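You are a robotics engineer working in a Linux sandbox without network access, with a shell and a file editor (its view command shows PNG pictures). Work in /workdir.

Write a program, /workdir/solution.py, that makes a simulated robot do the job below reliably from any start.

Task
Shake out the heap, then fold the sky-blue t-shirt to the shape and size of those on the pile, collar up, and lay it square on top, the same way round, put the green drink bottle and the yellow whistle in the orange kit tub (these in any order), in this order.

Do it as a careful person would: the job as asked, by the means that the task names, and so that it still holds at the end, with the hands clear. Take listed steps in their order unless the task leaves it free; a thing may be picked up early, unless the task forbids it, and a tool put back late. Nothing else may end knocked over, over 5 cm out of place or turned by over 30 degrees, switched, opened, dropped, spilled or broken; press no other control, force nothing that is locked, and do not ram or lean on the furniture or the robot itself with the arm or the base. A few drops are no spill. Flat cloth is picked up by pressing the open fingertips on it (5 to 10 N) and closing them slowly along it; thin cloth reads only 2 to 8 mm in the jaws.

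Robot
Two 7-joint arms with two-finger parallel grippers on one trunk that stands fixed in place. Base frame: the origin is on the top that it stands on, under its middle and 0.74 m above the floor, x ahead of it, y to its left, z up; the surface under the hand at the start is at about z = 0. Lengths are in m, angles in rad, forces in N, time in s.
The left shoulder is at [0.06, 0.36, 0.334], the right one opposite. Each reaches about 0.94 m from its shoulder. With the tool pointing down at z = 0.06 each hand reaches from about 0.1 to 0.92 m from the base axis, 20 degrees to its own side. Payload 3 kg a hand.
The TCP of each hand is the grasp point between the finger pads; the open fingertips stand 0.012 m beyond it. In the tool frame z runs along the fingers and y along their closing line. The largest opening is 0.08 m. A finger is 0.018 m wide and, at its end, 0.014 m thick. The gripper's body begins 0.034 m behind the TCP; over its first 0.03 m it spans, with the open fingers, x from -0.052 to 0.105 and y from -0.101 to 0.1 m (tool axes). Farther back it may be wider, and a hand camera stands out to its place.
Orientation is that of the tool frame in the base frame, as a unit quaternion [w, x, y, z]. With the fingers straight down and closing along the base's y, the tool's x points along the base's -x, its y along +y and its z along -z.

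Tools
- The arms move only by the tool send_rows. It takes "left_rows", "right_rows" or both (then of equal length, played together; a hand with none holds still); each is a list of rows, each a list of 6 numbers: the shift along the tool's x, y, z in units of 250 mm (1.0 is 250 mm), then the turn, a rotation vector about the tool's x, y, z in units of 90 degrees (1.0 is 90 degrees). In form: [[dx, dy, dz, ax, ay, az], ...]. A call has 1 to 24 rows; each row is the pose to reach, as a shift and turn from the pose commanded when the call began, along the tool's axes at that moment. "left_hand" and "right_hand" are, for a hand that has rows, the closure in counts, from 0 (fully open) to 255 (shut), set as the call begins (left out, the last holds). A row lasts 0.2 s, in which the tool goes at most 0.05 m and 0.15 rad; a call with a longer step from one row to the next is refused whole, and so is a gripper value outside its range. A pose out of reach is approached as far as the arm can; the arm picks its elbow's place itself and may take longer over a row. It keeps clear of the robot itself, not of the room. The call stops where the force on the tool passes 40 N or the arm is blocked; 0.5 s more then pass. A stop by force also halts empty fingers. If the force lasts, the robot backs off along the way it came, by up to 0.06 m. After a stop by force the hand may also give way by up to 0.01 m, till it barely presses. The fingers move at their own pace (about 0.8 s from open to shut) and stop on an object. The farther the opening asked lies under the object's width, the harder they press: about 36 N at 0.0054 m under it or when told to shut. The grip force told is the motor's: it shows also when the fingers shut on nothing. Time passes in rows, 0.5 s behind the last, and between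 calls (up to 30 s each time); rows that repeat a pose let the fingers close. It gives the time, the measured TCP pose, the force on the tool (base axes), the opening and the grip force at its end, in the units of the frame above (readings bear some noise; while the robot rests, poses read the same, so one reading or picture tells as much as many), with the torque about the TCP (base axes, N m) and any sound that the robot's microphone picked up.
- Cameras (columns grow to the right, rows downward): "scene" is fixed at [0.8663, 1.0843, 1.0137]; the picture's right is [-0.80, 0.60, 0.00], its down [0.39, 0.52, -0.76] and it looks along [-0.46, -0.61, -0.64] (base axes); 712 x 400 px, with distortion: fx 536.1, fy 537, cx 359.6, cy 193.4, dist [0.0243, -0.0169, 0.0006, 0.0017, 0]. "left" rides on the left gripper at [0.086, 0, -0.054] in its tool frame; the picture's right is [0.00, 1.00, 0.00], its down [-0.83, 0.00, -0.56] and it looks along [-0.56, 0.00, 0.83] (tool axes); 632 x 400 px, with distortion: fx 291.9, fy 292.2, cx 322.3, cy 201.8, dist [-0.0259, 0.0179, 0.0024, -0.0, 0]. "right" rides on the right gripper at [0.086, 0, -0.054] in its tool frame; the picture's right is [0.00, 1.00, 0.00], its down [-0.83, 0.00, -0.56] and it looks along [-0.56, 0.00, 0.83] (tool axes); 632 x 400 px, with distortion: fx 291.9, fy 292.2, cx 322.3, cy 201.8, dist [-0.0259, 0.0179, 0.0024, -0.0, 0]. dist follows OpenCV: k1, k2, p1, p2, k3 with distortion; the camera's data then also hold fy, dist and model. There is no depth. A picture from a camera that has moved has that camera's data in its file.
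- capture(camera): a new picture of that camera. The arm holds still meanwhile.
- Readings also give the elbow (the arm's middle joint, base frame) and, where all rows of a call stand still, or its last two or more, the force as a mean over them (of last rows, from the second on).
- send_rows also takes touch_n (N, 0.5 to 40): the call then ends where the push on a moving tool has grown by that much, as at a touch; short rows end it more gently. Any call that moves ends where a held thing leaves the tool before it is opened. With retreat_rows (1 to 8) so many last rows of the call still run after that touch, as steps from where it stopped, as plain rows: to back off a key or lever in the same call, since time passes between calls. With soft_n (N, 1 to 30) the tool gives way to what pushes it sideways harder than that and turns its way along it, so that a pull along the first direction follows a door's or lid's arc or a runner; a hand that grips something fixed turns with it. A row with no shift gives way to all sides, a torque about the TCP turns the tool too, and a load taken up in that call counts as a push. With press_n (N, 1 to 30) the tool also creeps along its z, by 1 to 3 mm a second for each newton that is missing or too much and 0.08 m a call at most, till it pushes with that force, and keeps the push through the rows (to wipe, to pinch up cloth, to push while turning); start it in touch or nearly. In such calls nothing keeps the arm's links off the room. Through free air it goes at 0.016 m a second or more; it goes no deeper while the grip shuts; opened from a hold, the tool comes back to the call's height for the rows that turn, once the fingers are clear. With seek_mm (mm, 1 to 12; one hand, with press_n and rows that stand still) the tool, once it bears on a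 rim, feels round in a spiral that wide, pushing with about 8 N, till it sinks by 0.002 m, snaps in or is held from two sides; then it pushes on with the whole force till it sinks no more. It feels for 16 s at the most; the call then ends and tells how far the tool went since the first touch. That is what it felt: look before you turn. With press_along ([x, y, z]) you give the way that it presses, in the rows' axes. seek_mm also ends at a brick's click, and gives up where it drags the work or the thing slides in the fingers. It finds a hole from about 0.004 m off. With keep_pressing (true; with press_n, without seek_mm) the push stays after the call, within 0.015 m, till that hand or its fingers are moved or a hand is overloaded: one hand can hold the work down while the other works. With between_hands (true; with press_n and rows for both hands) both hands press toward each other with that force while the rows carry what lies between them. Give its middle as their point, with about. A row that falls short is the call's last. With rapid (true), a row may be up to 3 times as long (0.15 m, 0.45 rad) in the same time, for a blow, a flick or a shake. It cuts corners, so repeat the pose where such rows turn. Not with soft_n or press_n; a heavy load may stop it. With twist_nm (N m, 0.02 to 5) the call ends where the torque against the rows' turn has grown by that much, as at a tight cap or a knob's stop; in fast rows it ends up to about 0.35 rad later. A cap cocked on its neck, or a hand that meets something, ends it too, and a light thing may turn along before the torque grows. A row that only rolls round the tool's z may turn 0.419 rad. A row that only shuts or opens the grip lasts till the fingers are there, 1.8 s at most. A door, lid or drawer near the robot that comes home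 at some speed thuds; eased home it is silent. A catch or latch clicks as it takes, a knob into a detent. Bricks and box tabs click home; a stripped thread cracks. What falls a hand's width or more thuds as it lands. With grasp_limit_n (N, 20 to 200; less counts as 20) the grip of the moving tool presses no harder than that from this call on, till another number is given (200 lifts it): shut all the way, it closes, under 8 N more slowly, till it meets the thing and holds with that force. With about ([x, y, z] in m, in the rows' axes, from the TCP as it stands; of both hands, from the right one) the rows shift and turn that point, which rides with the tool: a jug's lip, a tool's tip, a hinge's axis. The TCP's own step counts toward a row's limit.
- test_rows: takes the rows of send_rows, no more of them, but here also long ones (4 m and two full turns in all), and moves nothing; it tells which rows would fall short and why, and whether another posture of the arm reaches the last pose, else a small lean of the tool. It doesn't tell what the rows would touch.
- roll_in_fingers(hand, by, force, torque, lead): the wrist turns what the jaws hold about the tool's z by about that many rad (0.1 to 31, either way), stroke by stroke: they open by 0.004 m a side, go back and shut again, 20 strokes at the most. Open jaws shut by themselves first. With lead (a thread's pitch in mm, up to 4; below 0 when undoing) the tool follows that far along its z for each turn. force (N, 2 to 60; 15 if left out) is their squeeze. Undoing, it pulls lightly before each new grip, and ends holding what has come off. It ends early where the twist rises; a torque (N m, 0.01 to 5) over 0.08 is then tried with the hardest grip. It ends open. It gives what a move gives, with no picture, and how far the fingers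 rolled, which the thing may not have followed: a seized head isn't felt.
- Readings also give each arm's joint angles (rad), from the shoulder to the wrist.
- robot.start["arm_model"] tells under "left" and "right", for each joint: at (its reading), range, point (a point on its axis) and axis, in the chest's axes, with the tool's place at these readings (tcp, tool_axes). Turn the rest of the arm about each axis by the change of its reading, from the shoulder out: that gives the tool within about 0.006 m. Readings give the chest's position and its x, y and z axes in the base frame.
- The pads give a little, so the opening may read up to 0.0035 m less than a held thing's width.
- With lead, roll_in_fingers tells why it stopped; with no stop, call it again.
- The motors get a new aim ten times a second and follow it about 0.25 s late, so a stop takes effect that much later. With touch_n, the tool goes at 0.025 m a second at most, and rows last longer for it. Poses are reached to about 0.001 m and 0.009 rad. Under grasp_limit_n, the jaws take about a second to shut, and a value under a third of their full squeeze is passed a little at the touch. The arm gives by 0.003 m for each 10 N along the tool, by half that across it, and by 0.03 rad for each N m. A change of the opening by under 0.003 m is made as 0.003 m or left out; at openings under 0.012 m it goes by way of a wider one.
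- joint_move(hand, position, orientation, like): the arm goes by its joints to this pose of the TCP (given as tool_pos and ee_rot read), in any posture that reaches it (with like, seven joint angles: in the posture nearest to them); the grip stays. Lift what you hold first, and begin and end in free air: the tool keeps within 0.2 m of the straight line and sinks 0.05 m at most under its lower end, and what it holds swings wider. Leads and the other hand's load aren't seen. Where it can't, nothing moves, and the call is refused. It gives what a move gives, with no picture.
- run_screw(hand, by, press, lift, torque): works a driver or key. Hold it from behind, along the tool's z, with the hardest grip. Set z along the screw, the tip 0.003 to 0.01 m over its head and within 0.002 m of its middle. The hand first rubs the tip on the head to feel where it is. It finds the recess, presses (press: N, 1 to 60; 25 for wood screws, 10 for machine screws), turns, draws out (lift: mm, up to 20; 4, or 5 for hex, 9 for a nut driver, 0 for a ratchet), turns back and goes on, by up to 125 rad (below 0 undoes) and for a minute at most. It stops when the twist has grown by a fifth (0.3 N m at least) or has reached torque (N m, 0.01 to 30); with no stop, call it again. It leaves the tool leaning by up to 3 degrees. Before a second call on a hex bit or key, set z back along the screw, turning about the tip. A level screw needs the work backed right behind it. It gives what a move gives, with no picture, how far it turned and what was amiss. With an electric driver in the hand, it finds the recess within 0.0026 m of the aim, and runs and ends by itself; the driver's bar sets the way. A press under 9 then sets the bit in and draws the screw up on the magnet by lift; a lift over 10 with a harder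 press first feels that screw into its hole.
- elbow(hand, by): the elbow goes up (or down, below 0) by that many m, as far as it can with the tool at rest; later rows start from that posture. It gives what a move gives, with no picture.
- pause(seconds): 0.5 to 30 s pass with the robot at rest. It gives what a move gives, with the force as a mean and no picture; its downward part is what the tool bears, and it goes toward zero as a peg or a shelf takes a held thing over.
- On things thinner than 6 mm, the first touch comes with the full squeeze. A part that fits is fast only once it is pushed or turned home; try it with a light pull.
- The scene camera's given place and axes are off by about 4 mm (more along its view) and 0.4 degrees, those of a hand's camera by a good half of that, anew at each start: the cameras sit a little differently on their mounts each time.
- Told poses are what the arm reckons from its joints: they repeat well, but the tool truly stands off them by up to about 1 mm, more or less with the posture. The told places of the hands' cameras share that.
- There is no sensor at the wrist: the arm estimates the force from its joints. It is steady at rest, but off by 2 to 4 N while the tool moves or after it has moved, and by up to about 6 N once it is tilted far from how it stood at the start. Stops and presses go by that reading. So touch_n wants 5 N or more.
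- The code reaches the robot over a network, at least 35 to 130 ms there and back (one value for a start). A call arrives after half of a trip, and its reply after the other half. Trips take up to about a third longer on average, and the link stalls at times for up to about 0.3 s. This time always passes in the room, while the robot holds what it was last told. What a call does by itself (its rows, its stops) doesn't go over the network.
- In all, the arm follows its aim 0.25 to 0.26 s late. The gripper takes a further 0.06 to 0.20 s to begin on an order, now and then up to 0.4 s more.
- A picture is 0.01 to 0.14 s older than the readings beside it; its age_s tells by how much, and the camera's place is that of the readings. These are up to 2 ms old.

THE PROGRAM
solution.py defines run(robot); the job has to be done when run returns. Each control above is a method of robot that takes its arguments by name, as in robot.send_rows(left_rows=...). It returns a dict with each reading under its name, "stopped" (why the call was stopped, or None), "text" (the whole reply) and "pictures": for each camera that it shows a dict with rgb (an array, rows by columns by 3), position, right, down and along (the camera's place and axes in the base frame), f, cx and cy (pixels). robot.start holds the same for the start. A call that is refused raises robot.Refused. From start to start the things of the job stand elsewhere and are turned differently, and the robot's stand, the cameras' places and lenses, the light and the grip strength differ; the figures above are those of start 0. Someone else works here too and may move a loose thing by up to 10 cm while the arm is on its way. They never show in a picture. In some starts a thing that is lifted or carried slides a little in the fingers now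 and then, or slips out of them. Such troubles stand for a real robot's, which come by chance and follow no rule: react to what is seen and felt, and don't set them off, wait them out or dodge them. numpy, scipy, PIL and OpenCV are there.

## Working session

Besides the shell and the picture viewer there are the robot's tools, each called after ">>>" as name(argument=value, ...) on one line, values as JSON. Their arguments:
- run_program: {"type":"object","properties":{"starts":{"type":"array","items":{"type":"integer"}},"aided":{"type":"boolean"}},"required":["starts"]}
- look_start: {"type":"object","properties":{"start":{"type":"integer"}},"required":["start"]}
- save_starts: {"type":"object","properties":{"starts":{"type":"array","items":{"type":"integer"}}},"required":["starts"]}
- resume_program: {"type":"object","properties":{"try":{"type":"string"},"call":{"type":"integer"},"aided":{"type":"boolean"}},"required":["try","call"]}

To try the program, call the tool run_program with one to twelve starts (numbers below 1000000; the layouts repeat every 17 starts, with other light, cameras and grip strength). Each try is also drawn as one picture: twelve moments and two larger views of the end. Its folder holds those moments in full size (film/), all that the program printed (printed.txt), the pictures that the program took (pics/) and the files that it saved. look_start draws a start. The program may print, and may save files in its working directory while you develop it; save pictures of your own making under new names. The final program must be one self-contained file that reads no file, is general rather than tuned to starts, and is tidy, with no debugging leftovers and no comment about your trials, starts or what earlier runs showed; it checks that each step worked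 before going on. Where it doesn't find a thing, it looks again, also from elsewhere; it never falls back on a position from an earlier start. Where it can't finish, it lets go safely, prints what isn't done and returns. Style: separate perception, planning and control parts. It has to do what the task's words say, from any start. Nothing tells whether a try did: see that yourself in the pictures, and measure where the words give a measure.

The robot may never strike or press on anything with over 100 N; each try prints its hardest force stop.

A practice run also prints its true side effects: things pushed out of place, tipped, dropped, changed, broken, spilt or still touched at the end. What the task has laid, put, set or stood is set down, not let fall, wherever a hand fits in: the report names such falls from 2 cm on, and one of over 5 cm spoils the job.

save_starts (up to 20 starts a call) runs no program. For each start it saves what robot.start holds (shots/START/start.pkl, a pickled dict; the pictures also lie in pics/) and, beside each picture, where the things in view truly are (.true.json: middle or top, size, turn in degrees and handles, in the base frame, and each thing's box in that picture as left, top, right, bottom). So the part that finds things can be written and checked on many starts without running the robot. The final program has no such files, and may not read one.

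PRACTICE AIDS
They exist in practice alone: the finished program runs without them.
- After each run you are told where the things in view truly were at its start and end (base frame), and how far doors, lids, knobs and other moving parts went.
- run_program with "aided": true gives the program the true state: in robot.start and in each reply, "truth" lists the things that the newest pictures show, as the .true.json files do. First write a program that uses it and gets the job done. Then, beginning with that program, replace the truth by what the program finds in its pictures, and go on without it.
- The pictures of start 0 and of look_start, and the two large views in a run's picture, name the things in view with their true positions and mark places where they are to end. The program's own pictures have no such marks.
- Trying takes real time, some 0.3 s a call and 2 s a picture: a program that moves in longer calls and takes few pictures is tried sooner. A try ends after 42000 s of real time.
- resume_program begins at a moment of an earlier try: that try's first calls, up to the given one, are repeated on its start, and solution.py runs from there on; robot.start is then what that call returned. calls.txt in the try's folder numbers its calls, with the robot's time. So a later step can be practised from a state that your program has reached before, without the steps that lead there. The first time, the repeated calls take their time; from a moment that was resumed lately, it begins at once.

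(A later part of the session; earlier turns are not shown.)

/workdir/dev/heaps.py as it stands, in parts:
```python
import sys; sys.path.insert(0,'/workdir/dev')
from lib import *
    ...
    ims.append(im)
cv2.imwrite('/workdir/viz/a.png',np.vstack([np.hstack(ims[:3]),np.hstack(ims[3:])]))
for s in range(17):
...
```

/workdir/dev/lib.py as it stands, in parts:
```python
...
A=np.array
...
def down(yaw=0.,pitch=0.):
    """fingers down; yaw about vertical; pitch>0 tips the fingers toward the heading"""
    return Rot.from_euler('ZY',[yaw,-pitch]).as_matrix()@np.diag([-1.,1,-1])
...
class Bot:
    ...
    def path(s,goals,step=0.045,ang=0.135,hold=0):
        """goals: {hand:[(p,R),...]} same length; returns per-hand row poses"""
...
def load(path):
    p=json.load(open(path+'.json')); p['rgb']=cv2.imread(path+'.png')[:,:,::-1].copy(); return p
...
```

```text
      ['left hand out of reach, approached as far as the arm can: row 2 (row 2: the arm is stretched; short by 0.027 m and 0.0 rad)']
         h0 [0.443, -0.126, 0.237] h1 [0.463, -0.118, 0.395] s2 [0.4, -0.051, 0.688] s3 [0.413, -0.016, 0.251] n [0.483, -0.1, 0.477] open 0.1 top 0.706
   cap right real=1086
   cap scene real=1094
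[8] lay t=19.4 real=1145 stop=None L=[0.426, -0.0488, 0.679] F=[2.8, 0.9, -0.7] g=0.0047 R=[0.4003, -0.4498, 0.4201] F=[4.7, 0.5, -0.5] g=0.05
      ['left hand out of reach, approached as far as the arm can: row 1 (row 1: the arm is stretched; short by 0.011 m and 0.0 rad)']
         h0 [0.477, -0.132, 0.226] h1 [0.502, -0.116, 0.383] s2 [0.427, -0.051, 0.674] s3 [0.448, -0.02, 0.237] n [0.52, -0.093, 0.466] open 0.11 top 0.692
[9] grip t=21.2 real=1252 stop=None L=[0.4257, -0.0492, 0.6788] F=[3.1, 0.6, 0.4] g=0.0594 R=[0.4003, -0.4498, 0.42] F=[4.7, 0.6, -0.4] g=0.05
         h0 [0.481, -0.105, 0.002] h1 [0.481, -0.113, 0.021] s2 [0.546, 0.038, 0.001] s3 [0.406, -0.005, 0.001] n [0.497, -0.101, 0.008] open 0.21 top 0.088
[10]  t=25.7 real=1322 stop=None L=[0.4601, -0.051, 0.5067] F=[0.2, 0.1, -0.5] g=0.0594 R=[0.4003, -0.4497, 0.42] F=[3.8, 0.8, -2.6] g=0.05
         h0 [0.481, -0.105, 0.002] h1 [0.481, -0.113, 0.021] s2 [0.546, 0.038, 0.001] s3 [0.406, -0.005, 0.001] n [0.497, -0.101, 0.008] open 0.21 top 0.088
   cap left real=1325

start 169: the program ran to its end; ended at 30 s after 17 calls; force stops 0; side effects: none; picture: runs/004_start169/film.png
truly, at the start (base frame, m): sky-blue t-shirt middle [0.507, -0.054, 0.032], its own corners (two of the hem, then the upper outer ends) [[0.586, -0.05, 0.001], [0.514, -0.059, 0.001], [0.458, 0.044, 0.001], [0.562, -0.131, 0.001]], the middle of its top edge [0.423, -0.032, 0.005], 21% lying open; green drink bottle middle [0.461, 0.264, 0.078], turned 90.0 degrees; tub top [0.579, 0.314, 0.012], turned 90.0 degrees; yellow whistle middle [0.481, 0.358, 0.018], turned -77.0 degrees; orange kit tub middle [0.579, 0.314, 0.033], turned 90.0 degrees; football kit board middle [0.536, 0.314, 0.004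], turned 90.0 degrees
truly, at the end (base frame, m): sky-blue t-shirt middle [0.578, -0.05, 0.027], its own corners (two of the hem, then the upper outer ends) [[0.577, -0.13, 0.002], [0.602, -0.009, 0.001], [0.533, -0.051, 0.001], [0.635, -0.133, 0.02]], the middle of its top edge [0.483, -0.084, 0.031], 20% lying open; green drink bottle middle [0.461, 0.264, 0.078], turned 90.0 degrees; tub top [0.579, 0.314, 0.012], turned 90.0 degrees; yellow whistle middle [0.481, 0.358, 0.018], turned -77.0 degrees
 h1 [0.514, -0.059, 0.001] s2 [0.458, 0.044, 0.001] s3 [0.562, -0.13, 0.001] n [0.423, -0.032, 0.005] open 0.21 top 0.111
[4] press t=5.9 real=224 stop=None L=[0.3001, 0.4007, 0.3498] F=[1.7, -0.8, 0.8] g=0.0501 R=[0.558, -0.1435, 0.0145] F=[-0.5, -2.4, 6.2] g=0.0498
         h0 [0.586, -0.05, 0.001] h1 [0.514, -0.059, 0.001] s2 [0.458, 0.044, 0.001] s3 [0.562, -0.131, 0.001] n [0.423, -0.032, 0.005] open 0.21 top 0.111
[5] close t=12.2 real=704 stop=None L=[0.3001, 0.4007, 0.3498] F=[1.5, -0.8, 0.7] g=0.0501 R=[0.5583, -0.1425, 0.0147] F=[1.2, -0.5, 7.2] g=0.0039
         h0 [0.586, -0.051, 0.001] h1 [0.514, -0.059, 0.001] s2 [0.458, 0.044, 0.001] s3 [0.553, -0.133, 0.009] n [0.423, -0.032, 0.005] open 0.2 top 0.111
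   cap right real=714
[6] lift t=16.4 real=980 stop=None L=[0.3997, 0.4495, 0.4196] F=[0.8, -0.3, -0.6] g=0.0501 R=[0.4012, -0.0458, 0.7171] F=[1.8, -1.4, -0.9] g=0.0036
         h0 [0.391, -0.09, 0.396] h1 [0.409, 0.021, 0.231] s2 [0.372, -0.058, 0.255] s3 [0.397, -0.037, 0.711] n [0.323, -0.038, 0.482] open 0.12 top 0.719
   cap left real=989
   cap scene real=996
[7] shake t=20.6 real=1185 stop=None L=[0.3996, 0.4494, 0.4196] F=[0.8, -0.4, 0.0] g=0.0501 R=[0.4, -0.0508, 0.7199] F=[-0.7, -1.2, -2.3] g=0.0036
         h0 [0.38, -0.095, 0.399] h1 [0.43, 0.008, 0.233] s2 [0.373, -0.052, 0.258] s3 [0.395, -0.041, 0.714] n [0.324, -0.029, 0.485] open 0.13 top 0.722
   cap left real=1191
   cap scene real=1197
[8] lay t=22.8 real=1281 stop=None L=[0.3996, 0.4496, 0.4196] F=[1.0, 0.0, 0.0] g=0.0501 R=[0.597, -0.0512, 0.6117] F=[-0.2, -1.2, -0.6] g=0.0036
      ['right hand out of reach, approached as far as the arm can: row 6 (row 6: the arm is stretched; short by 0.027 m and 0.0 rad)']
         h0 [0.581, -0.093, 0.29] h1 [0.635, 0.02, 0.128] s2 [0.575, -0.047, 0.15] s3 [0.592, -0.042, 0.605] n [0.523, -0.03, 0.376] open 0.13 top 0.613
[9] grip t=24.4 real=1364 stop=None L=[0.3996, 0.4493, 0.4196] F=[1.0, -0.1, 0.0] g=0.0501 R=[0.5968, -0.0512, 0.6119] F=[-0.3, -1.2, 0.0] g=0.0603
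         h0 [0.577, -0.13, 0.002] h1 [0.602, -0.009, 0.001] s2 [0.533, -0.051, 0.001] s3 [0.635, -0.133, 0.02] n [0.483, -0.084, 0.031] open 0.2 top 0.086
[10]  t=29.5 real=1417 stop=None L=[0.3997, 0.4493, 0.4196] F=[1.1, 0.0, 0.1] g=0.0501 R=[0.4603, -0.0492, 0.5061] F=[1.1, 1.2, 0.3] g=0.0603
         h0 [0.577, -0.13, 0.002] h1 [0.602, -0.009, 0.001] s2 [0.533, -0.051, 0.001] s3 [0.635, -0.133, 0.02] n [0.483, -0.084, 0.031] open 0.2 top 0.087
   cap right real=1420

start 186: the program ran to its end; ended at 22 s after 16 calls; force stops 0; side effects: none; picture: runs/004_start186/film.png
truly, at the start (base frame, m): sky-blue t-shirt middle [0.507, -0.054, 0.032], its own corners (two of the hem, then the upper outer ends) [[0.586, -0.05, 0.001], [0.514, -0.059, 0.001], [0.458, 0.044, 0.001], [0.562, -0.131, 0.001]], the middle of its top edge [0.423, -0.032, 0.005], 21% lying open; green drink bottle middle [0.461, 0.264, 0.078], turned 90.0 degrees; tub top [0.579, 0.314, 0.012], turned 90.0 degrees; yellow whistle middle [0.481, 0.358, 0.018], turned -77.0 degrees; orange kit tub middle [0.579, 0.314, 0.033], turned 90.0 degrees; football kit board middle [0.536, 0.314, 0.004], turned 90.0 degrees; folded white t-shirt middle [0.504, -0.392, 0.039], turned 78.0 degrees; folded blue t-shirt middle [0.506, -0.393, 0.018], turned 76.0 degrees; shirt board middle [0.506, -0.396, 0.004], turned 77.0 degrees
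truly, at the end (base frame, m): sky-blue t-shirt middle [0.437, -0.075, 0.029], its own corners (two of the hem, then the upper outer ends) [[0.369, -0.145, 0.002], [0.416, -0.158, 0.005], [0.456, -0.129, 0.018], [0.429, -0.023, 0.001]], the middle of its top edge [0.505, -0.112, 0.005], 17% lying open; green drink bottle middle [0.461, 0.264, 0.078], turned 90.0 degrees; tub top [0.579, 0.314, 0.012], turned 90.0 degrees; yellow whistle middle [0.481, 0.358, 0.018], turned -77.0 degrees; folded white t-shirt middle [0.504, -0.392, 0.039], turned 78.0 degrees; folded blue t-shirt middle [0.506, -0.393, 0.018], turned 76.0 degrees; shirt board middle [0.506, -0.396, 0.004], turned 77.0 degrees
99
         h0 [0.586, -0.05, 0.001] h1 [0.514, -0.059, 0.001] s2 [0.46, 0.044, 0.001] s3 [0.562, -0.131, 0.001] n [0.423, -0.032, 0.005] open 0.21 top 0.111
[4] close t=6.9 real=288 stop=None L=[0.447, 0.0398, 0.0146] F=[0.6, 0.6, 6.5] g=0.0046 R=[0.2997, -0.3995, 0.3497] F=[0.5, 0.5, 1.0] g=0.0399
         h0 [0.586, -0.05, 0.001] h1 [0.514, -0.058, 0.001] s2 [0.45, 0.037, 0.0] s3 [0.562, -0.131, 0.001] n [0.423, -0.031, 0.005] open 0.2 top 0.11
   cap left real=294
[5] lift t=11.2 real=590 stop=None L=[0.4059, -0.0481, 0.6903] F=[0.3, 0.7, 0.4] g=0.0046 R=[0.4006, -0.4503, 0.4199] F=[0.8, 0.7, -1.5] g=0.0399
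      ['left hand out of reach, approached as far as the arm can: row 16 (row 16: the arm is stretched; short by 0.028 m and 0.0 rad)']
         h0 [0.367, -0.125, 0.228] h1 [0.37, -0.135, 0.386] s2 [0.409, -0.051, 0.676] s3 [0.444, -0.037, 0.244] n [0.52, -0.079, 0.479] open 0.1 top 0.695
   cap right real=596
   cap scene real=601
[6] shake t=14.3 real=754 stop=None L=[0.3997, -0.05, 0.6913] F=[-0.5, 0.2, -1.6] g=0.0046 R=[0.4005, -0.4504, 0.4199] F=[0.8, 0.3, -0.7] g=0.0399
      ['left hand out of reach, approached as far as the arm can: row 2 (row 2: the arm is stretched; short by 0.028 m and 0.0 rad)']
         h0 [0.363, -0.125, 0.228] h1 [0.367, -0.141, 0.388] s2 [0.402, -0.053, 0.677] s3 [0.424, -0.028, 0.244] n [0.498, -0.096, 0.475] open 0.1 top 0.696
   cap right real=758
   cap scene real=762
[7] lay t=15.4 real=812 stop=None L=[0.4255, -0.0494, 0.6785] F=[-0.6, 0.3, 1.2] g=0.0046 R=[0.4006, -0.4502, 0.4199] F=[0.8, 0.3, -0.6] g=0.0399
      ['left hand out of reach, approached as far as the arm can: row 1 (row 1: the arm is stretched; short by 0.011 m and 0.0 rad)']
         h0 [0.394, -0.12, 0.214] h1 [0.399, -0.137, 0.373] s2 [0.428, -0.052, 0.664] s3 [0.471, -0.034, 0.231] n [0.532, -0.098, 0.467] open 0.1 top 0.683
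[8] grip t=17.1 real=921 stop=None L=[0.4257, -0.0494, 0.6783] F=[-0.8, 0.1, 1.6] g=0.0601 R=[0.4006, -0.4503, 0.4199] F=[0.9, 0.3, -0.8] g=0.0399
         h0 [0.369, -0.145, 0.002] h1 [0.416, -0.158, 0.005] s2 [0.456, -0.129, 0.018] s3 [0.429, -0.023, 0.001] n [0.505, -0.112, 0.005] open 0.17 top 0.101
[9]  t=21.6 real=1001 stop=None L=[0.4609, -0.0498, 0.5063] F=[-0.4, 0.4, -0.3] g=0.0601 R=[0.4002, -0.4505, 0.42] F=[1.4, 0.2, -0.1] g=0.0399
         h0 [0.369, -0.145, 0.002] h1 [0.416, -0.158, 0.005] s2 [0.456, -0.129, 0.018] s3 [0.429, -0.023, 0.001] n [0.505, -0.112, 0.005] open 0.17 top 0.101
   cap left real=1004

start 203: the program ran to its end; ended at 29 s after 16 calls; force stops 0; side effects: none; picture: runs/004_start203/film.png
truly, at the start (base frame, m): sky-blue t-shirt middle [0.507, -0.054, 0.032], its own corners (two of the hem, then the upper outer ends) [[0.586, -0.05, 0.001], [0.514, -0.059, 0.001], [0.458, 0.044, 0.001], [0.562, -0.131, 0.001]], the middle of its top edge [0.423, -0.032, 0.005], 21% lying open; green drink bottle middle [0.461, 0.264, 0.078], turned 90.0 degrees; tub top [0.579, 0.314, 0.012], turned 90.0 degrees; yellow whistle middle [0.481, 0.358, 0.018], turned -77.0 degrees; orange kit tub middle [0.579, 0.314, 0.033], turned 90.0 degrees; football kit board middle [0.536, 0.314, 0.004], turned 90.0 degrees; folded white t-shirt middle [0.504, -0.392, 0.039], turned 78.0 degrees
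truly, at the end (base frame, m): sky-blue t-shirt middle [0.607, -0.043, 0.029], its own corners (two of the hem, then the upper outer ends) [[0.606, -0.14, 0.002], [0.644, 0.005, 0.001], [0.588, -0.039, 0.001], [0.644, -0.128, 0.018]], the middle of its top edge [0.516, -0.039, 0.017], 19% lying open; green drink bottle middle [0.461, 0.264, 0.078], turned 90.0 degrees; tub top [0.579, 0.314, 0.012], turned 90.0 degrees; yellow whistle middle [0.481, 0.358, 0.018], turned -77.0 degrees
9, 0.001] s2 [0.458, 0.044, 0.001] s3 [0.562, -0.131, 0.001] n [0.423, -0.032, 0.005] open 0.21 top 0.111
   cap right real=50
[3] touch t=4.6 real=115 stop=None L=[0.3002, 0.3997, 0.35] F=[1.5, 1.4, -0.1] g=0.0399 R=[0.5576, -0.1434, 0.015] F=[0.1, -2.6, 10.1] g=0.0395
         h0 [0.586, -0.05, 0.001] h1 [0.514, -0.059, 0.001] s2 [0.458, 0.044, 0.001] s3 [0.563, -0.13, 0.001] n [0.423, -0.032, 0.005] open 0.21 top 0.111
[4] close t=10.8 real=596 stop=None L=[0.3002, 0.3997, 0.35] F=[1.5, 1.5, -0.3] g=0.0399 R=[0.5588, -0.1429, 0.015] F=[0.9, -1.0, 9.0] g=0.0034
         h0 [0.586, -0.05, 0.001] h1 [0.514, -0.059, 0.001] s2 [0.458, 0.044, 0.001] s3 [0.554, -0.135, 0.001] n [0.423, -0.032, 0.005] open 0.2 top 0.111
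   cap right real=607
[5] lift t=15.0 real=868 stop=None L=[0.4005, 0.45, 0.4195] F=[1.5, -0.2, 0.6] g=0.0399 R=[0.4027, -0.0446, 0.7175] F=[2.0, -1.3, 0.5] g=0.0034
         h0 [0.397, -0.084, 0.397] h1 [0.403, 0.03, 0.232] s2 [0.381, -0.046, 0.259] s3 [0.398, -0.037, 0.704] n [0.318, -0.03, 0.485] open 0.12 top 0.718
   cap left real=880
   cap scene real=888
[6] shake t=19.3 real=1105 stop=None L=[0.4002, 0.4505, 0.4195] F=[2.2, -0.3, 0.9] g=0.0399 R=[0.3998, -0.0498, 0.7205] F=[0.2, -1.7, 2.2] g=0.0034
         h0 [0.382, -0.082, 0.398] h1 [0.427, 0.015, 0.233] s2 [0.382, -0.044, 0.26] s3 [0.396, -0.042, 0.707] n [0.317, -0.022, 0.486] open 0.12 top 0.721
   cap left real=1113
   cap scene real=1121
[7] lay t=21.8 real=1219 stop=None L=[0.4002, 0.4504, 0.4195] F=[2.4, -0.3, 0.9] g=0.0399 R=[0.6006, -0.0515, 0.6084] F=[0.5, -1.5, 0.0] g=0.0034
      ['right hand out of reach, approached as far as the arm can: row 6 (row 6: the arm is stretched; short by 0.021 m and 0.0 rad)']
         h0 [0.574, -0.084, 0.287] h1 [0.613, 0.014, 0.121] s2 [0.569, -0.046, 0.149] s3 [0.597, -0.044, 0.594] n [0.517, -0.023, 0.376] open 0.12 top 0.609
[8] grip t=23.6 real=1325 stop=None L=[0.4003, 0.4503, 0.4195] F=[2.1, -0.1, 1.0] g=0.0399 R=[0.6006, -0.0515, 0.6083] F=[0.5, -1.6, 0.7] g=0.0604
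         h0 [0.606, -0.14, 0.002] h1 [0.644, 0.005, 0.001] s2 [0.588, -0.039, 0.001] s3 [0.644, -0.128, 0.018] n [0.516, -0.039, 0.017] open 0.19 top 0.096
[9]  t=28.6 real=1392 stop=None L=[0.4002, 0.4502, 0.4194] F=[1.4, 0.6, 1.8] g=0.0399 R=[0.4597, -0.0496, 0.5068] F=[0.3, -1.5, 1.0] g=0.0604
         h0 [0.606, -0.14, 0.002] h1 [0.644, 0.005, 0.001] s2 [0.588, -0.039, 0.001] s3 [0.644, -0.128, 0.018] n [0.516, -0.039, 0.017] open 0.19 top 0.096
   cap right real=1396
```

```bash
cd /workdir; for d in runs/004_*; do echo $d $(stat -c %y $d/solution.py | cut -c12-19) $(stat -c %y $d/printed.txt | cut -c12-19) $(stat -c %y $d/film | cut -c12-19); done; for s in 16 67 118 135 50; do echo == $s; grep "^\[" runs/004_start$s/printed.txt | head -7 | sed 's/stop=None//' | cut -c1-170; done
```

```text
runs/004_start101 13:07:24 13:40:26 13:40:52
runs/004_start118 13:06:06 13:32:17 13:32:42
runs/004_start135 13:06:06 13:32:52 13:33:26
runs/004_start152 13:06:01 13:28:07 13:28:38
runs/004_start16 13:06:07 13:37:55 13:38:23
runs/004_start169 13:07:31 13:31:13 13:31:45
runs/004_start186 13:07:33 13:24:18 13:24:48
runs/004_start203 13:06:08 13:29:24 13:29:52
runs/004_start33 13:07:29 13:35:09 13:35:39
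runs/004_start50 13:07:32 13:32:03 13:32:32
runs/004_start67 13:06:07 13:37:51 13:38:24
runs/004_start84 13:07:29 13:40:19 13:40:51
== 16
[1]  t=2.7 real=14  L=[0.4461, 0.0403, 0.1705] F=[0.9, 2.1, 1.0] g=0.05 R=[0.5571, -0.1423, 0.1703] F=[0.5, -0.1, 0.4] g=0.05
[2] down t=5.1 real=102  L=[0.4467, 0.0395, 0.0244] F=[0.5, 2.5, -1.9] g=0.05 R=[0.5564, -0.1435, 0.025] F=[0.4, -1.1, 1.5] g=0.05
[3] touch t=6.2 real=191  L=[0.4458, 0.0396, 0.0142] F=[0.1, 1.9, 4.3] g=0.05 R=[0.5578, -0.1424, 0.0146] F=[-2.1, -1.8, 8.2] g=0.0497
[4] press t=7.5 real=304  L=[0.4462, 0.0395, 0.0141] F=[-0.5, 2.0, 7.0] g=0.0499 R=[0.5579, -0.1424, 0.0146] F=[-2.3, -1.3, 7.7] g=0.0497
[5] close t=13.7 real=957  L=[0.4466, 0.0396, 0.0142] F=[0.1, 4.1, 6.8] g=0.0046 R=[0.5583, -0.1423, 0.0147] F=[1.5, -0.6, 6.8] g=0.0035
[6] lift t=16.9 real=1223  L=[0.4201, 0.0997, 0.4969] F=[0.8, 3.1, 0.1] g=0.0044 R=[0.4224, -0.1988, 0.4975] F=[-0.1, -0.7, -0.4] g=0.0034
[7] d=0.38 t=17.8 real=1283  L=[0.4201, 0.1401, 0.5003] F=[0.6, 0.5, 0.3] g=0.0044 R=[0.42, -0.2396, 0.4997] F=[0.2, 0.3, 0.2] g=0.0034
== 67
[1]  t=2.7 real=14  L=[0.4462, 0.0394, 0.17] F=[-1.3, -1.4, -0.1] g=0.05 R=[0.5562, -0.1424, 0.1697] F=[-1.2, -0.7, 0.4] g=0.05
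[2] down t=4.9 real=97  L=[0.4453, 0.0411, 0.0251] F=[-0.8, -0.5, -0.7] g=0.05 R=[0.5585, -0.1439, 0.0259] F=[-2.2, 0.9, -1.3] g=0.05
[3] touch t=6.2 real=203  L=[0.4468, 0.0396, 0.0141] F=[-1.6, 0.7, 4.9] g=0.05 R=[0.5575, -0.1431, 0.0144] F=[-2.3, -0.3, 7.1] g=0.05
[4] close t=12.4 real=854  L=[0.4471, 0.0396, 0.0141] F=[-0.2, -0.9, 4.9] g=0.0044 R=[0.5577, -0.1428, 0.0143] F=[-0.4, 0.0, 5.3] g=0.0041
[5] lift t=15.6 real=1144  L=[0.4214, 0.1002, 0.4979] F=[-0.7, -1.0, 0.7] g=0.0044 R=[0.4195, -0.198, 0.4982] F=[-0.8, -0.6, -0.2] g=0.0037
[6] d=0.38 t=16.5 real=1206  L=[0.4204, 0.14, 0.4997] F=[-1.7, -0.4, -0.4] g=0.0044 R=[0.4209, -0.2403, 0.4999] F=[-3.4, -0.4, 0.3] g=0.0037
[7] d=0.41 t=17.2 real=1259  L=[0.42, 0.1546, 0.4999] F=[-0.9, -1.6, -0.2] g=0.0044 R=[0.4194, -0.2536, 0.4998] F=[-3.3, -0.2, 0.9] g=0.0037
== 118
[1]  t=2.1 real=10  L=[0.4457, 0.0397, 0.1696] F=[-1.8, 0.4, -1.8] g=0.05 R=[0.5569, -0.1434, 0.1698] F=[-0.2, -0.4, -1.7] g=0.05
[2] down t=3.5 real=41  L=[0.4459, 0.0406, 0.0249] F=[-1.7, -1.5, -1.5] g=0.05 R=[0.5579, -0.1431, 0.0247] F=[0.1, 1.0, -0.6] g=0.05
[3] touch t=4.6 real=116  L=[0.4467, 0.0394, 0.0141] F=[-2.7, -0.1, 8.0] g=0.05 R=[0.5569, -0.1425, 0.0143] F=[-0.3, -0.4, 4.0] g=0.05
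[4] close t=10.8 real=724  L=[0.4473, 0.0388, 0.0142] F=[-1.4, -1.5, 6.9] g=0.0043 R=[0.5583, -0.1417, 0.0139] F=[0.9, 0.4, 7.0] g=0.0045
[5] lift t=14.1 real=1030  L=[0.4199, 0.0996, 0.4964] F=[-0.4, -0.4, -2.1] g=0.004 R=[0.4214, -0.1982, 0.4969] F=[0.5, -0.2, -1.8] g=0.0043
[6] d=0.38 t=15.0 real=1095  L=[0.4199, 0.1397, 0.5001] F=[-1.5, -1.6, -1.2] g=0.004 R=[0.4199, -0.2399, 0.4999] F=[0.4, 0.5, -1.3] g=0.0043
[7] d=0.41 t=15.8 real=1146  L=[0.42, 0.155, 0.4995] F=[-1.8, -1.0, -2.9] g=0.004 R=[0.4197, -0.2547, 0.5003] F=[-1.1, 1.5, -1.8] g=0.0043
== 135
[1]  t=2.3 real=10  L=[0.4456, 0.0399, 0.1703] F=[0.7, 0.2, 0.8] g=0.0204 R=[0.5575, -0.1428, 0.1702] F=[-0.7, 1.9, -1.7] g=0.0201
[2] down t=3.6 real=45  L=[0.4463, 0.0415, 0.0245] F=[1.5, 0.0, 0.2] g=0.0204 R=[0.5572, -0.1422, 0.025] F=[-0.8, 0.3, 0.3] g=0.0201
[3] touch t=4.7 real=123  L=[0.4463, 0.0386, 0.0152] F=[0.8, 2.0, 6.3] g=0.0202 R=[0.5572, -0.1427, 0.0148] F=[-2.1, 0.7, 8.6] g=0.0198
[4] close t=10.9 real=631  L=[0.4464, 0.0387, 0.0151] F=[0.1, 0.7, 7.4] g=0.0048 R=[0.5573, -0.1428, 0.0148] F=[0.3, 1.6, 6.3] g=0.0026
[5] lift t=14.0 real=869  L=[0.4202, 0.1013, 0.498] F=[1.6, 0.0, 0.3] g=0.0044 R=[0.4228, -0.2005, 0.4978] F=[0.7, -0.3, -2.2] g=0.0024
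[6] d=0.38 t=14.8 real=918  L=[0.42, 0.1403, 0.4994] F=[0.3, 0.4, 0.0] g=0.0044 R=[0.4204, -0.2402, 0.4993] F=[-0.9, 0.5, -1.5] g=0.0024
[7] d=0.41 t=15.7 real=966  L=[0.4196, 0.1542, 0.5002] F=[-0.2, 0.4, -0.2] g=0.0044 R=[0.4198, -0.2543, 0.5006] F=[-1.1, 0.7, -2.5] g=0.0024
== 50
[1]  t=2.1 real=12  L=[0.4451, 0.0399, 0.1697] F=[0.4, 1.1, 0.1] g=0.08 R=[0.5569, -0.1433, 0.1702] F=[-0.3, -1.7, 1.1] g=0.08
[2] down t=3.5 real=45  L=[0.4471, 0.0405, 0.0252] F=[-0.4, 0.4, 1.8] g=0.08 R=[0.5574, -0.1425, 0.0244] F=[0.9, -1.1, 1.3] g=0.08
[3] touch t=4.8 real=123  L=[0.4459, 0.0393, 0.0124] F=[-0.1, 0.1, 3.0] g=0.08 R=[0.5576, -0.1425, 0.0147] F=[1.9, -1.2, 6.8] g=0.08
[4] press t=6.2 real=209  L=[0.4458, 0.0393, 0.0121] F=[-0.8, 0.3, 5.8] g=0.08 R=[0.5576, -0.1425, 0.0147] F=[1.9, -1.1, 7.0] g=0.08
[5] close t=8.0 real=355 stop=stopped in row 1 (left hand): the force on the tool passed its limit at 42 N (the readings are from after the stop); the commanded pose is n
[6] lift t=11.4 real=650  L=[0.4195, 0.0999, 0.4998] F=[-0.2, 0.2, -0.5] g=0.0055 R=[0.4212, -0.1988, 0.5003] F=[1.5, -1.8, 0.6] g=0.0043
[7] d=0.38 t=12.3 real=720  L=[0.4202, 0.1402, 0.4998] F=[-0.6, -1.3, -0.2] g=0.0055 R=[0.4201, -0.2407, 0.4993] F=[1.6, -1.0, 2.0] g=0.0043
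```

View /workdir/runs/004_start16/film.png

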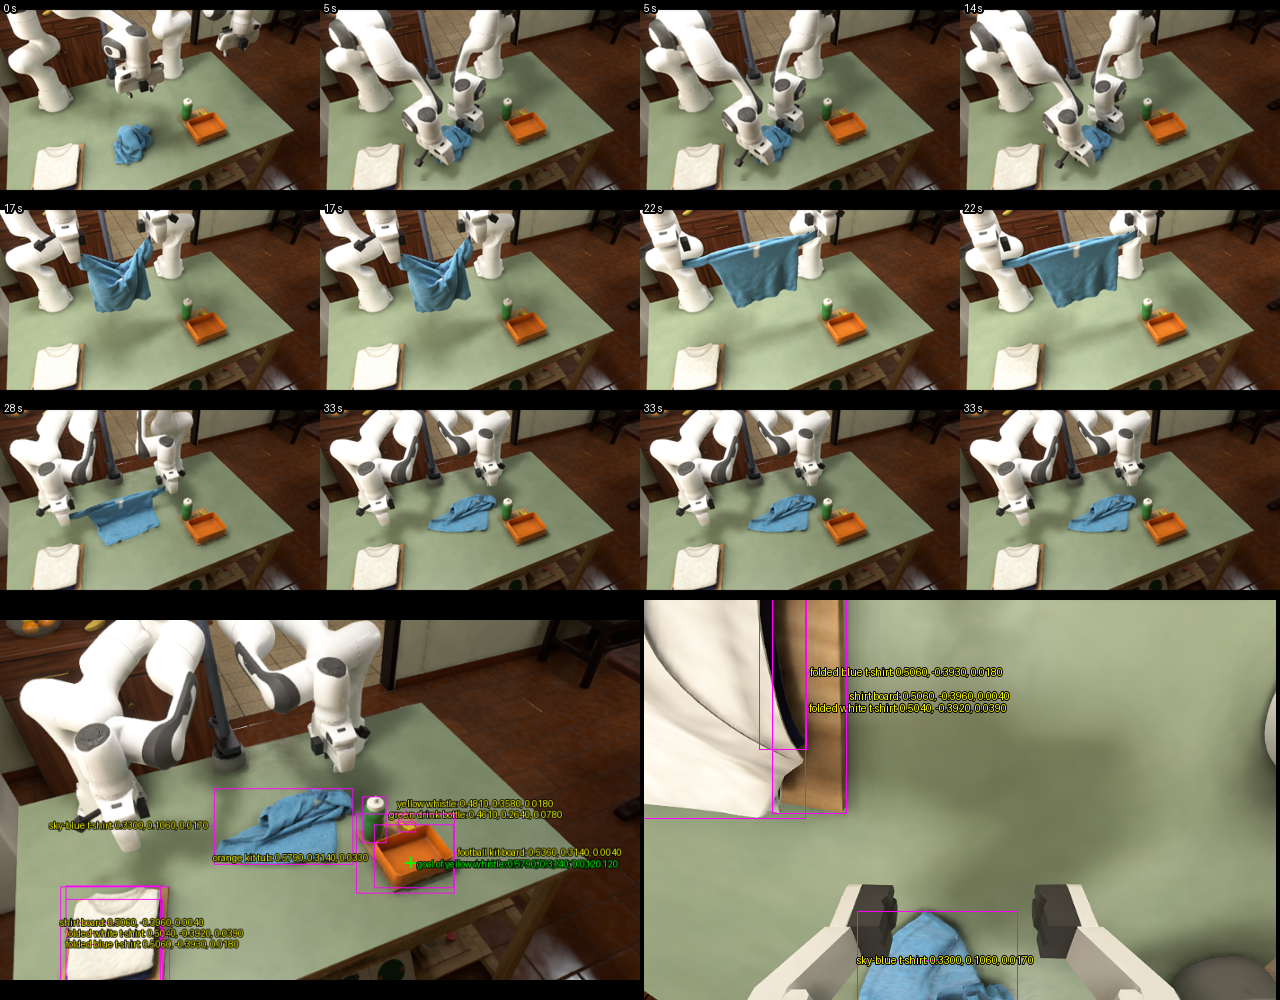

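```bash
cd /workdir; ls runs/004_start16/pics runs/004_start169/pics runs/004_start84/pics | grep png | tr '\n' ' '; cat > dev/crop.py <<'EOF'
import sys; sys.path.insert(0,'/workdir/dev')
from lib import *
def bluecrop(f,size=(640,400),pad=25):
    im=cv2.imread(f); h=cv2.cvtColor(im,cv2.COLOR_BGR2HSV)
    m=((h[...,0]>90)&(h[...,0]<112)&(h[...,1]>70)&(h[...,2]>50)).astype(np.uint8)
    n,l,st,_=cv2.connectedComponentsWithStats(m)
    if n<2: return cv2.resize(im,size)
    x,y,w,hh,_=st[1+np.argmax(st[1:,4])]
    s=min(size[0]/(w+2*pad),size[1]/(hh+2*pad))
    M=A([[s,0,size[0]/2-s*(x+w/2)],[0,s,size[1]/2-s*(y+hh/2)]])
    o=cv2.warpAffine(im,M,size,flags=cv2.INTER_CUBIC); cv2.putText(o,f.replace('runs/','').replace('/pics',''),(4,14),0,0.45,(0,255,255),1); return o
def grid(ims,c):
    ims=list(ims)+[np.zeros_like(ims[0])]*(-len(ims)%c)
    return np.vstack([np.hstack(ims[i:i+c]) for i in range(0,len(ims),c)])
if __name__=='__main__':
    cv2.imwrite('/workdir/viz/a.png',grid([bluecrop(f) for f in sys.argv[1:]],2))
EOF
python3 dev/crop.py $(ls runs/004_start16/pics/*scene.png | sed -n 3p) $(ls runs/004_start67/pics/*scene.png | sed -n 3p) $(ls runs/004_start101/pics/*scene.png | sed -n 2p) runs/004_start16/film/08*.png $(ls runs/004_start169/pics/*left.png | sed -n 2p) $(ls runs/004_start84/pics/*scene.png | sed -n 4p)
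```

```text
000_left.png 000_right.png 000_scene.png 004_left.png 005_right.png 010_left.png 011_right.png 013_scene.png 020_scene.png 021_left.png 026_right.png 027_scene.png 000_left.png 000_right.png 000_scene.png 003_right.png 009_right.png 011_left.png 012_scene.png 014_left.png 015_scene.png 020_right.png 000_left.png 000_right.png 000_scene.png 003_right.png 008_right.png 013_left.png 018_left.png 020_scene.png 024_scene.png 025_left.png 030_right.png 031_scene.png 
```

View /workdir/viz/a.png

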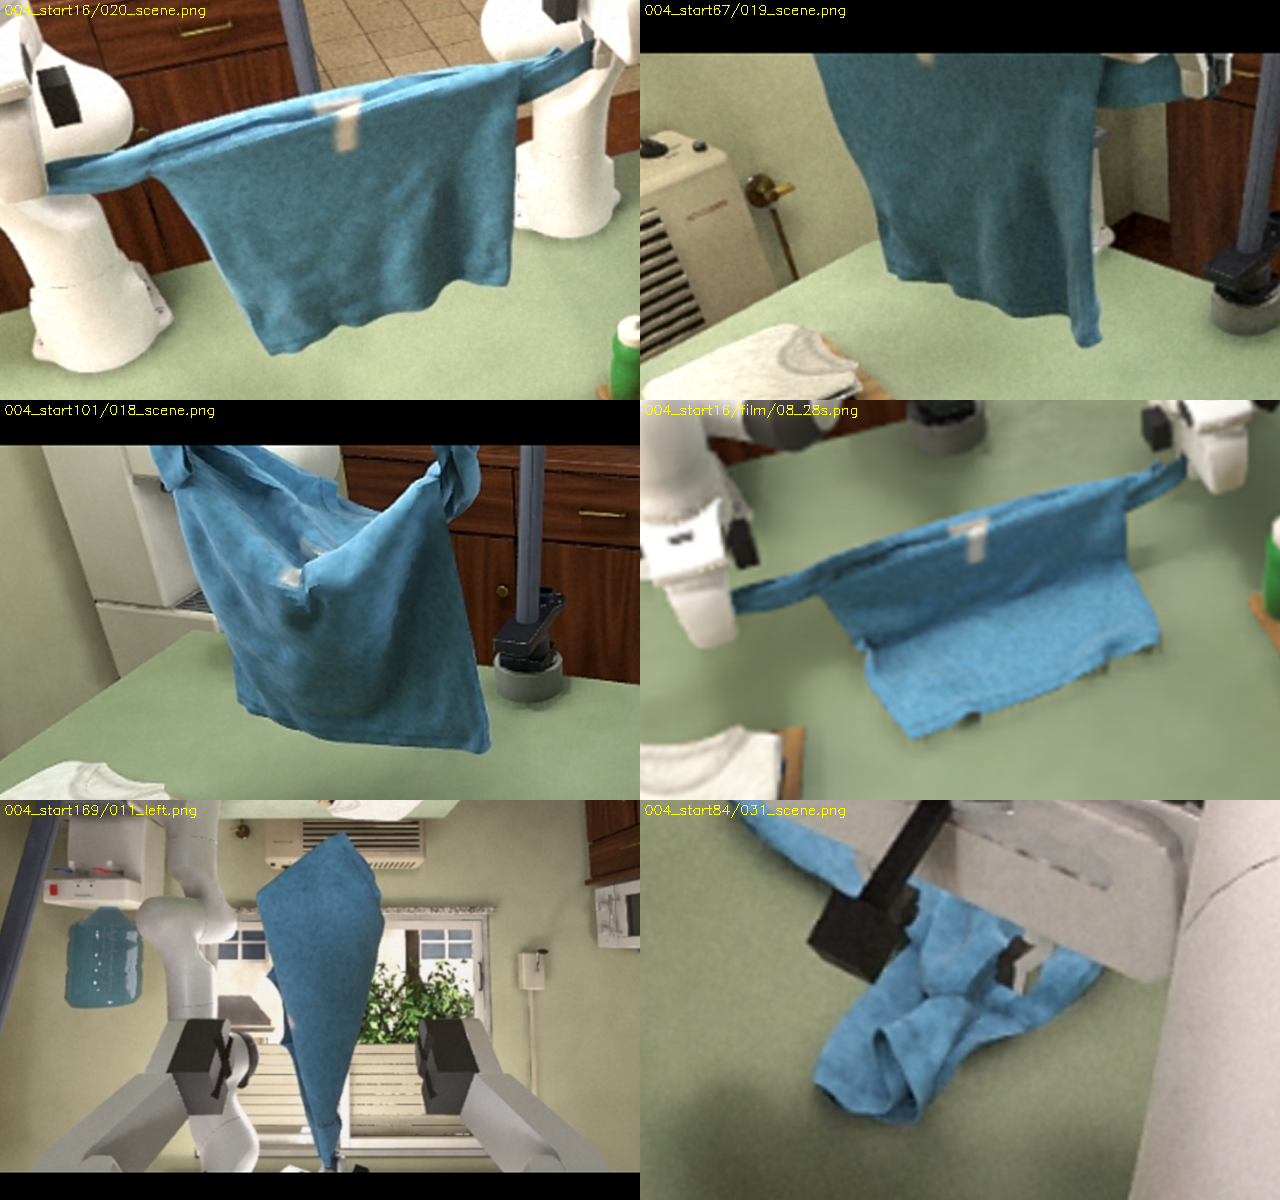

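```bash
cd /workdir; cat > dev/kin.py <<'EOF'
import pickle, numpy as np
from scipy.spatial.transform import Rotation as Rot
A=np.array
def rod(a,t):
    K=A([[0,-a[2],a[1]],[a[2],0,-a[0]],[-a[1],a[0],0]]); return np.eye(3)+np.sin(t)*K+(1-np.cos(t))*K@K
class Kin:
    def __init__(s,m,chest=(0,0,0.334)):
        s.at=A(m['at']); s.lo,s.hi=A(m['range']).T; s.pt=A(m['point'])+chest; s.ax=A(m['axis']); s.ax/=np.linalg.norm(s.ax,axis=1)[:,None]
        s.tcp=A(m['tcp'])+chest; u,_,v=np.linalg.svd(A(m['tool_axes']).T); s.R0=u@v
    def fk(s,q):
        R=np.eye(3); t=np.zeros(3); P=[];W=[]
        for i in range(7):
            P.append(R@s.pt[i]+t); W.append(R@s.ax[i])
            Q=rod(s.ax[i],q[i]-s.at[i]); t=t+R@(s.pt[i]-Q@s.pt[i]); R=R@Q
        return R@s.tcp+t,R@s.R0,A(P),A(W)
    def ik(s,p,R,q,it=60):
        q=A(q,float); mid=(s.lo+s.hi)/2; half=(s.hi-s.lo)/2
        for k in range(it):
            x,Q,P,W=s.fk(q); e=np.r_[p-x,0.3*Rot.from_matrix(R@Q.T).as_rotvec()]
            if np.linalg.norm(e)<3e-4 and k>3: break
            J=np.vstack([np.cross(W,x-P).T,0.3*W.T])
            free=np.ones(7)
            for _ in range(2):
                Jf=J*free; Ji=Jf.T@np.linalg.inv(Jf@Jf.T+1e-4*np.eye(6))
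                u=(q-mid)/half; g=-0.3*u**7; g[2]-=0.05*q[2]
                dq=Ji@e+(np.eye(7)-Ji@Jf)@(g*free)*(k<10)
                free=free*~(((q>=s.hi-1e-6)&(dq>0))|((q<=s.lo+1e-6)&(dq<0)))
            dq*=min(1,0.3/np.abs(dq).max()+1e-9) if np.abs(dq).max()>0 else 1
            q=np.clip(q+dq,s.lo,s.hi)
        x,Q,_,_=s.fk(q)
        return q,np.linalg.norm(p-x),Rot.from_matrix(R@Q.T).magnitude()
def kins(s=0):
    d=pickle.load(open(f'/workdir/shots/{s}/start.pkl','rb'))
    return {h:Kin(d['arm_model'][h]) for h in ('left','right')}
if __name__=='__main__':
    import sys; sys.path.insert(0,'/workdir/dev')
    from lib import down
    K=kins(0)['right']
    for pitch in (-0.6,-0.3,0,0.3,0.6,0.9):
        out=[]
        for z in (0.012,0.07,0.15,0.3,0.45,0.55,0.65):
            ok=[]
            for rs in (np.arange(0.5,1.0,0.01),np.arange(0.5,0.05,-0.01)):
                q=A([0,0.2,0,2.0,0,0.8,0.]); last=None
                for r in rs:
                    q,e,a=K.ik(A([0.06+r,-0.36,z]),down(0,pitch),q)
                    if e>0.002 or a>0.01: break
                    last=r
                ok.append(last)
            out.append('z%.2f:%s-%s'%(z,*['%.2f'%x if x else '--' for x in ok[::-1]]))
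        print(pitch,' '.join(out))
EOF
python3 dev/kin.py
```

```text
-0.6 z0.01:0.09-0.67 z0.07:0.17-0.67 z0.15:0.12-0.67 z0.30:0.06-0.65 z0.45:0.06-0.59 z0.55:0.06-0.53 z0.65:-----
-0.3 z0.01:0.16-0.73 z0.07:0.19-0.74 z0.15:0.19-0.74 z0.30:0.09-0.71 z0.45:0.06-0.66 z0.55:0.06-0.59 z0.65:0.06-0.50
0 z0.01:0.21-0.80 z0.07:0.29-0.80 z0.15:0.26-0.80 z0.30:0.17-0.78 z0.45:0.06-0.73 z0.55:0.06-0.67 z0.65:0.06-0.58
0.3 z0.01:0.33-0.85 z0.07:0.31-0.86 z0.15:0.31-0.86 z0.30:0.26-0.85 z0.45:0.12-0.80 z0.55:0.06-0.75 z0.65:0.06-0.67
0.6 z0.01:----- z0.07:0.50-0.89 z0.15:0.40-0.90 z0.30:0.34-0.90 z0.45:0.20-0.87 z0.55:0.06-0.82 z0.65:0.06-0.76
0.9 z0.01:----- z0.07:----- z0.15:----- z0.30:0.38-0.93 z0.45:0.28-0.91 z0.55:0.20-0.88 z0.65:0.06-0.83
```

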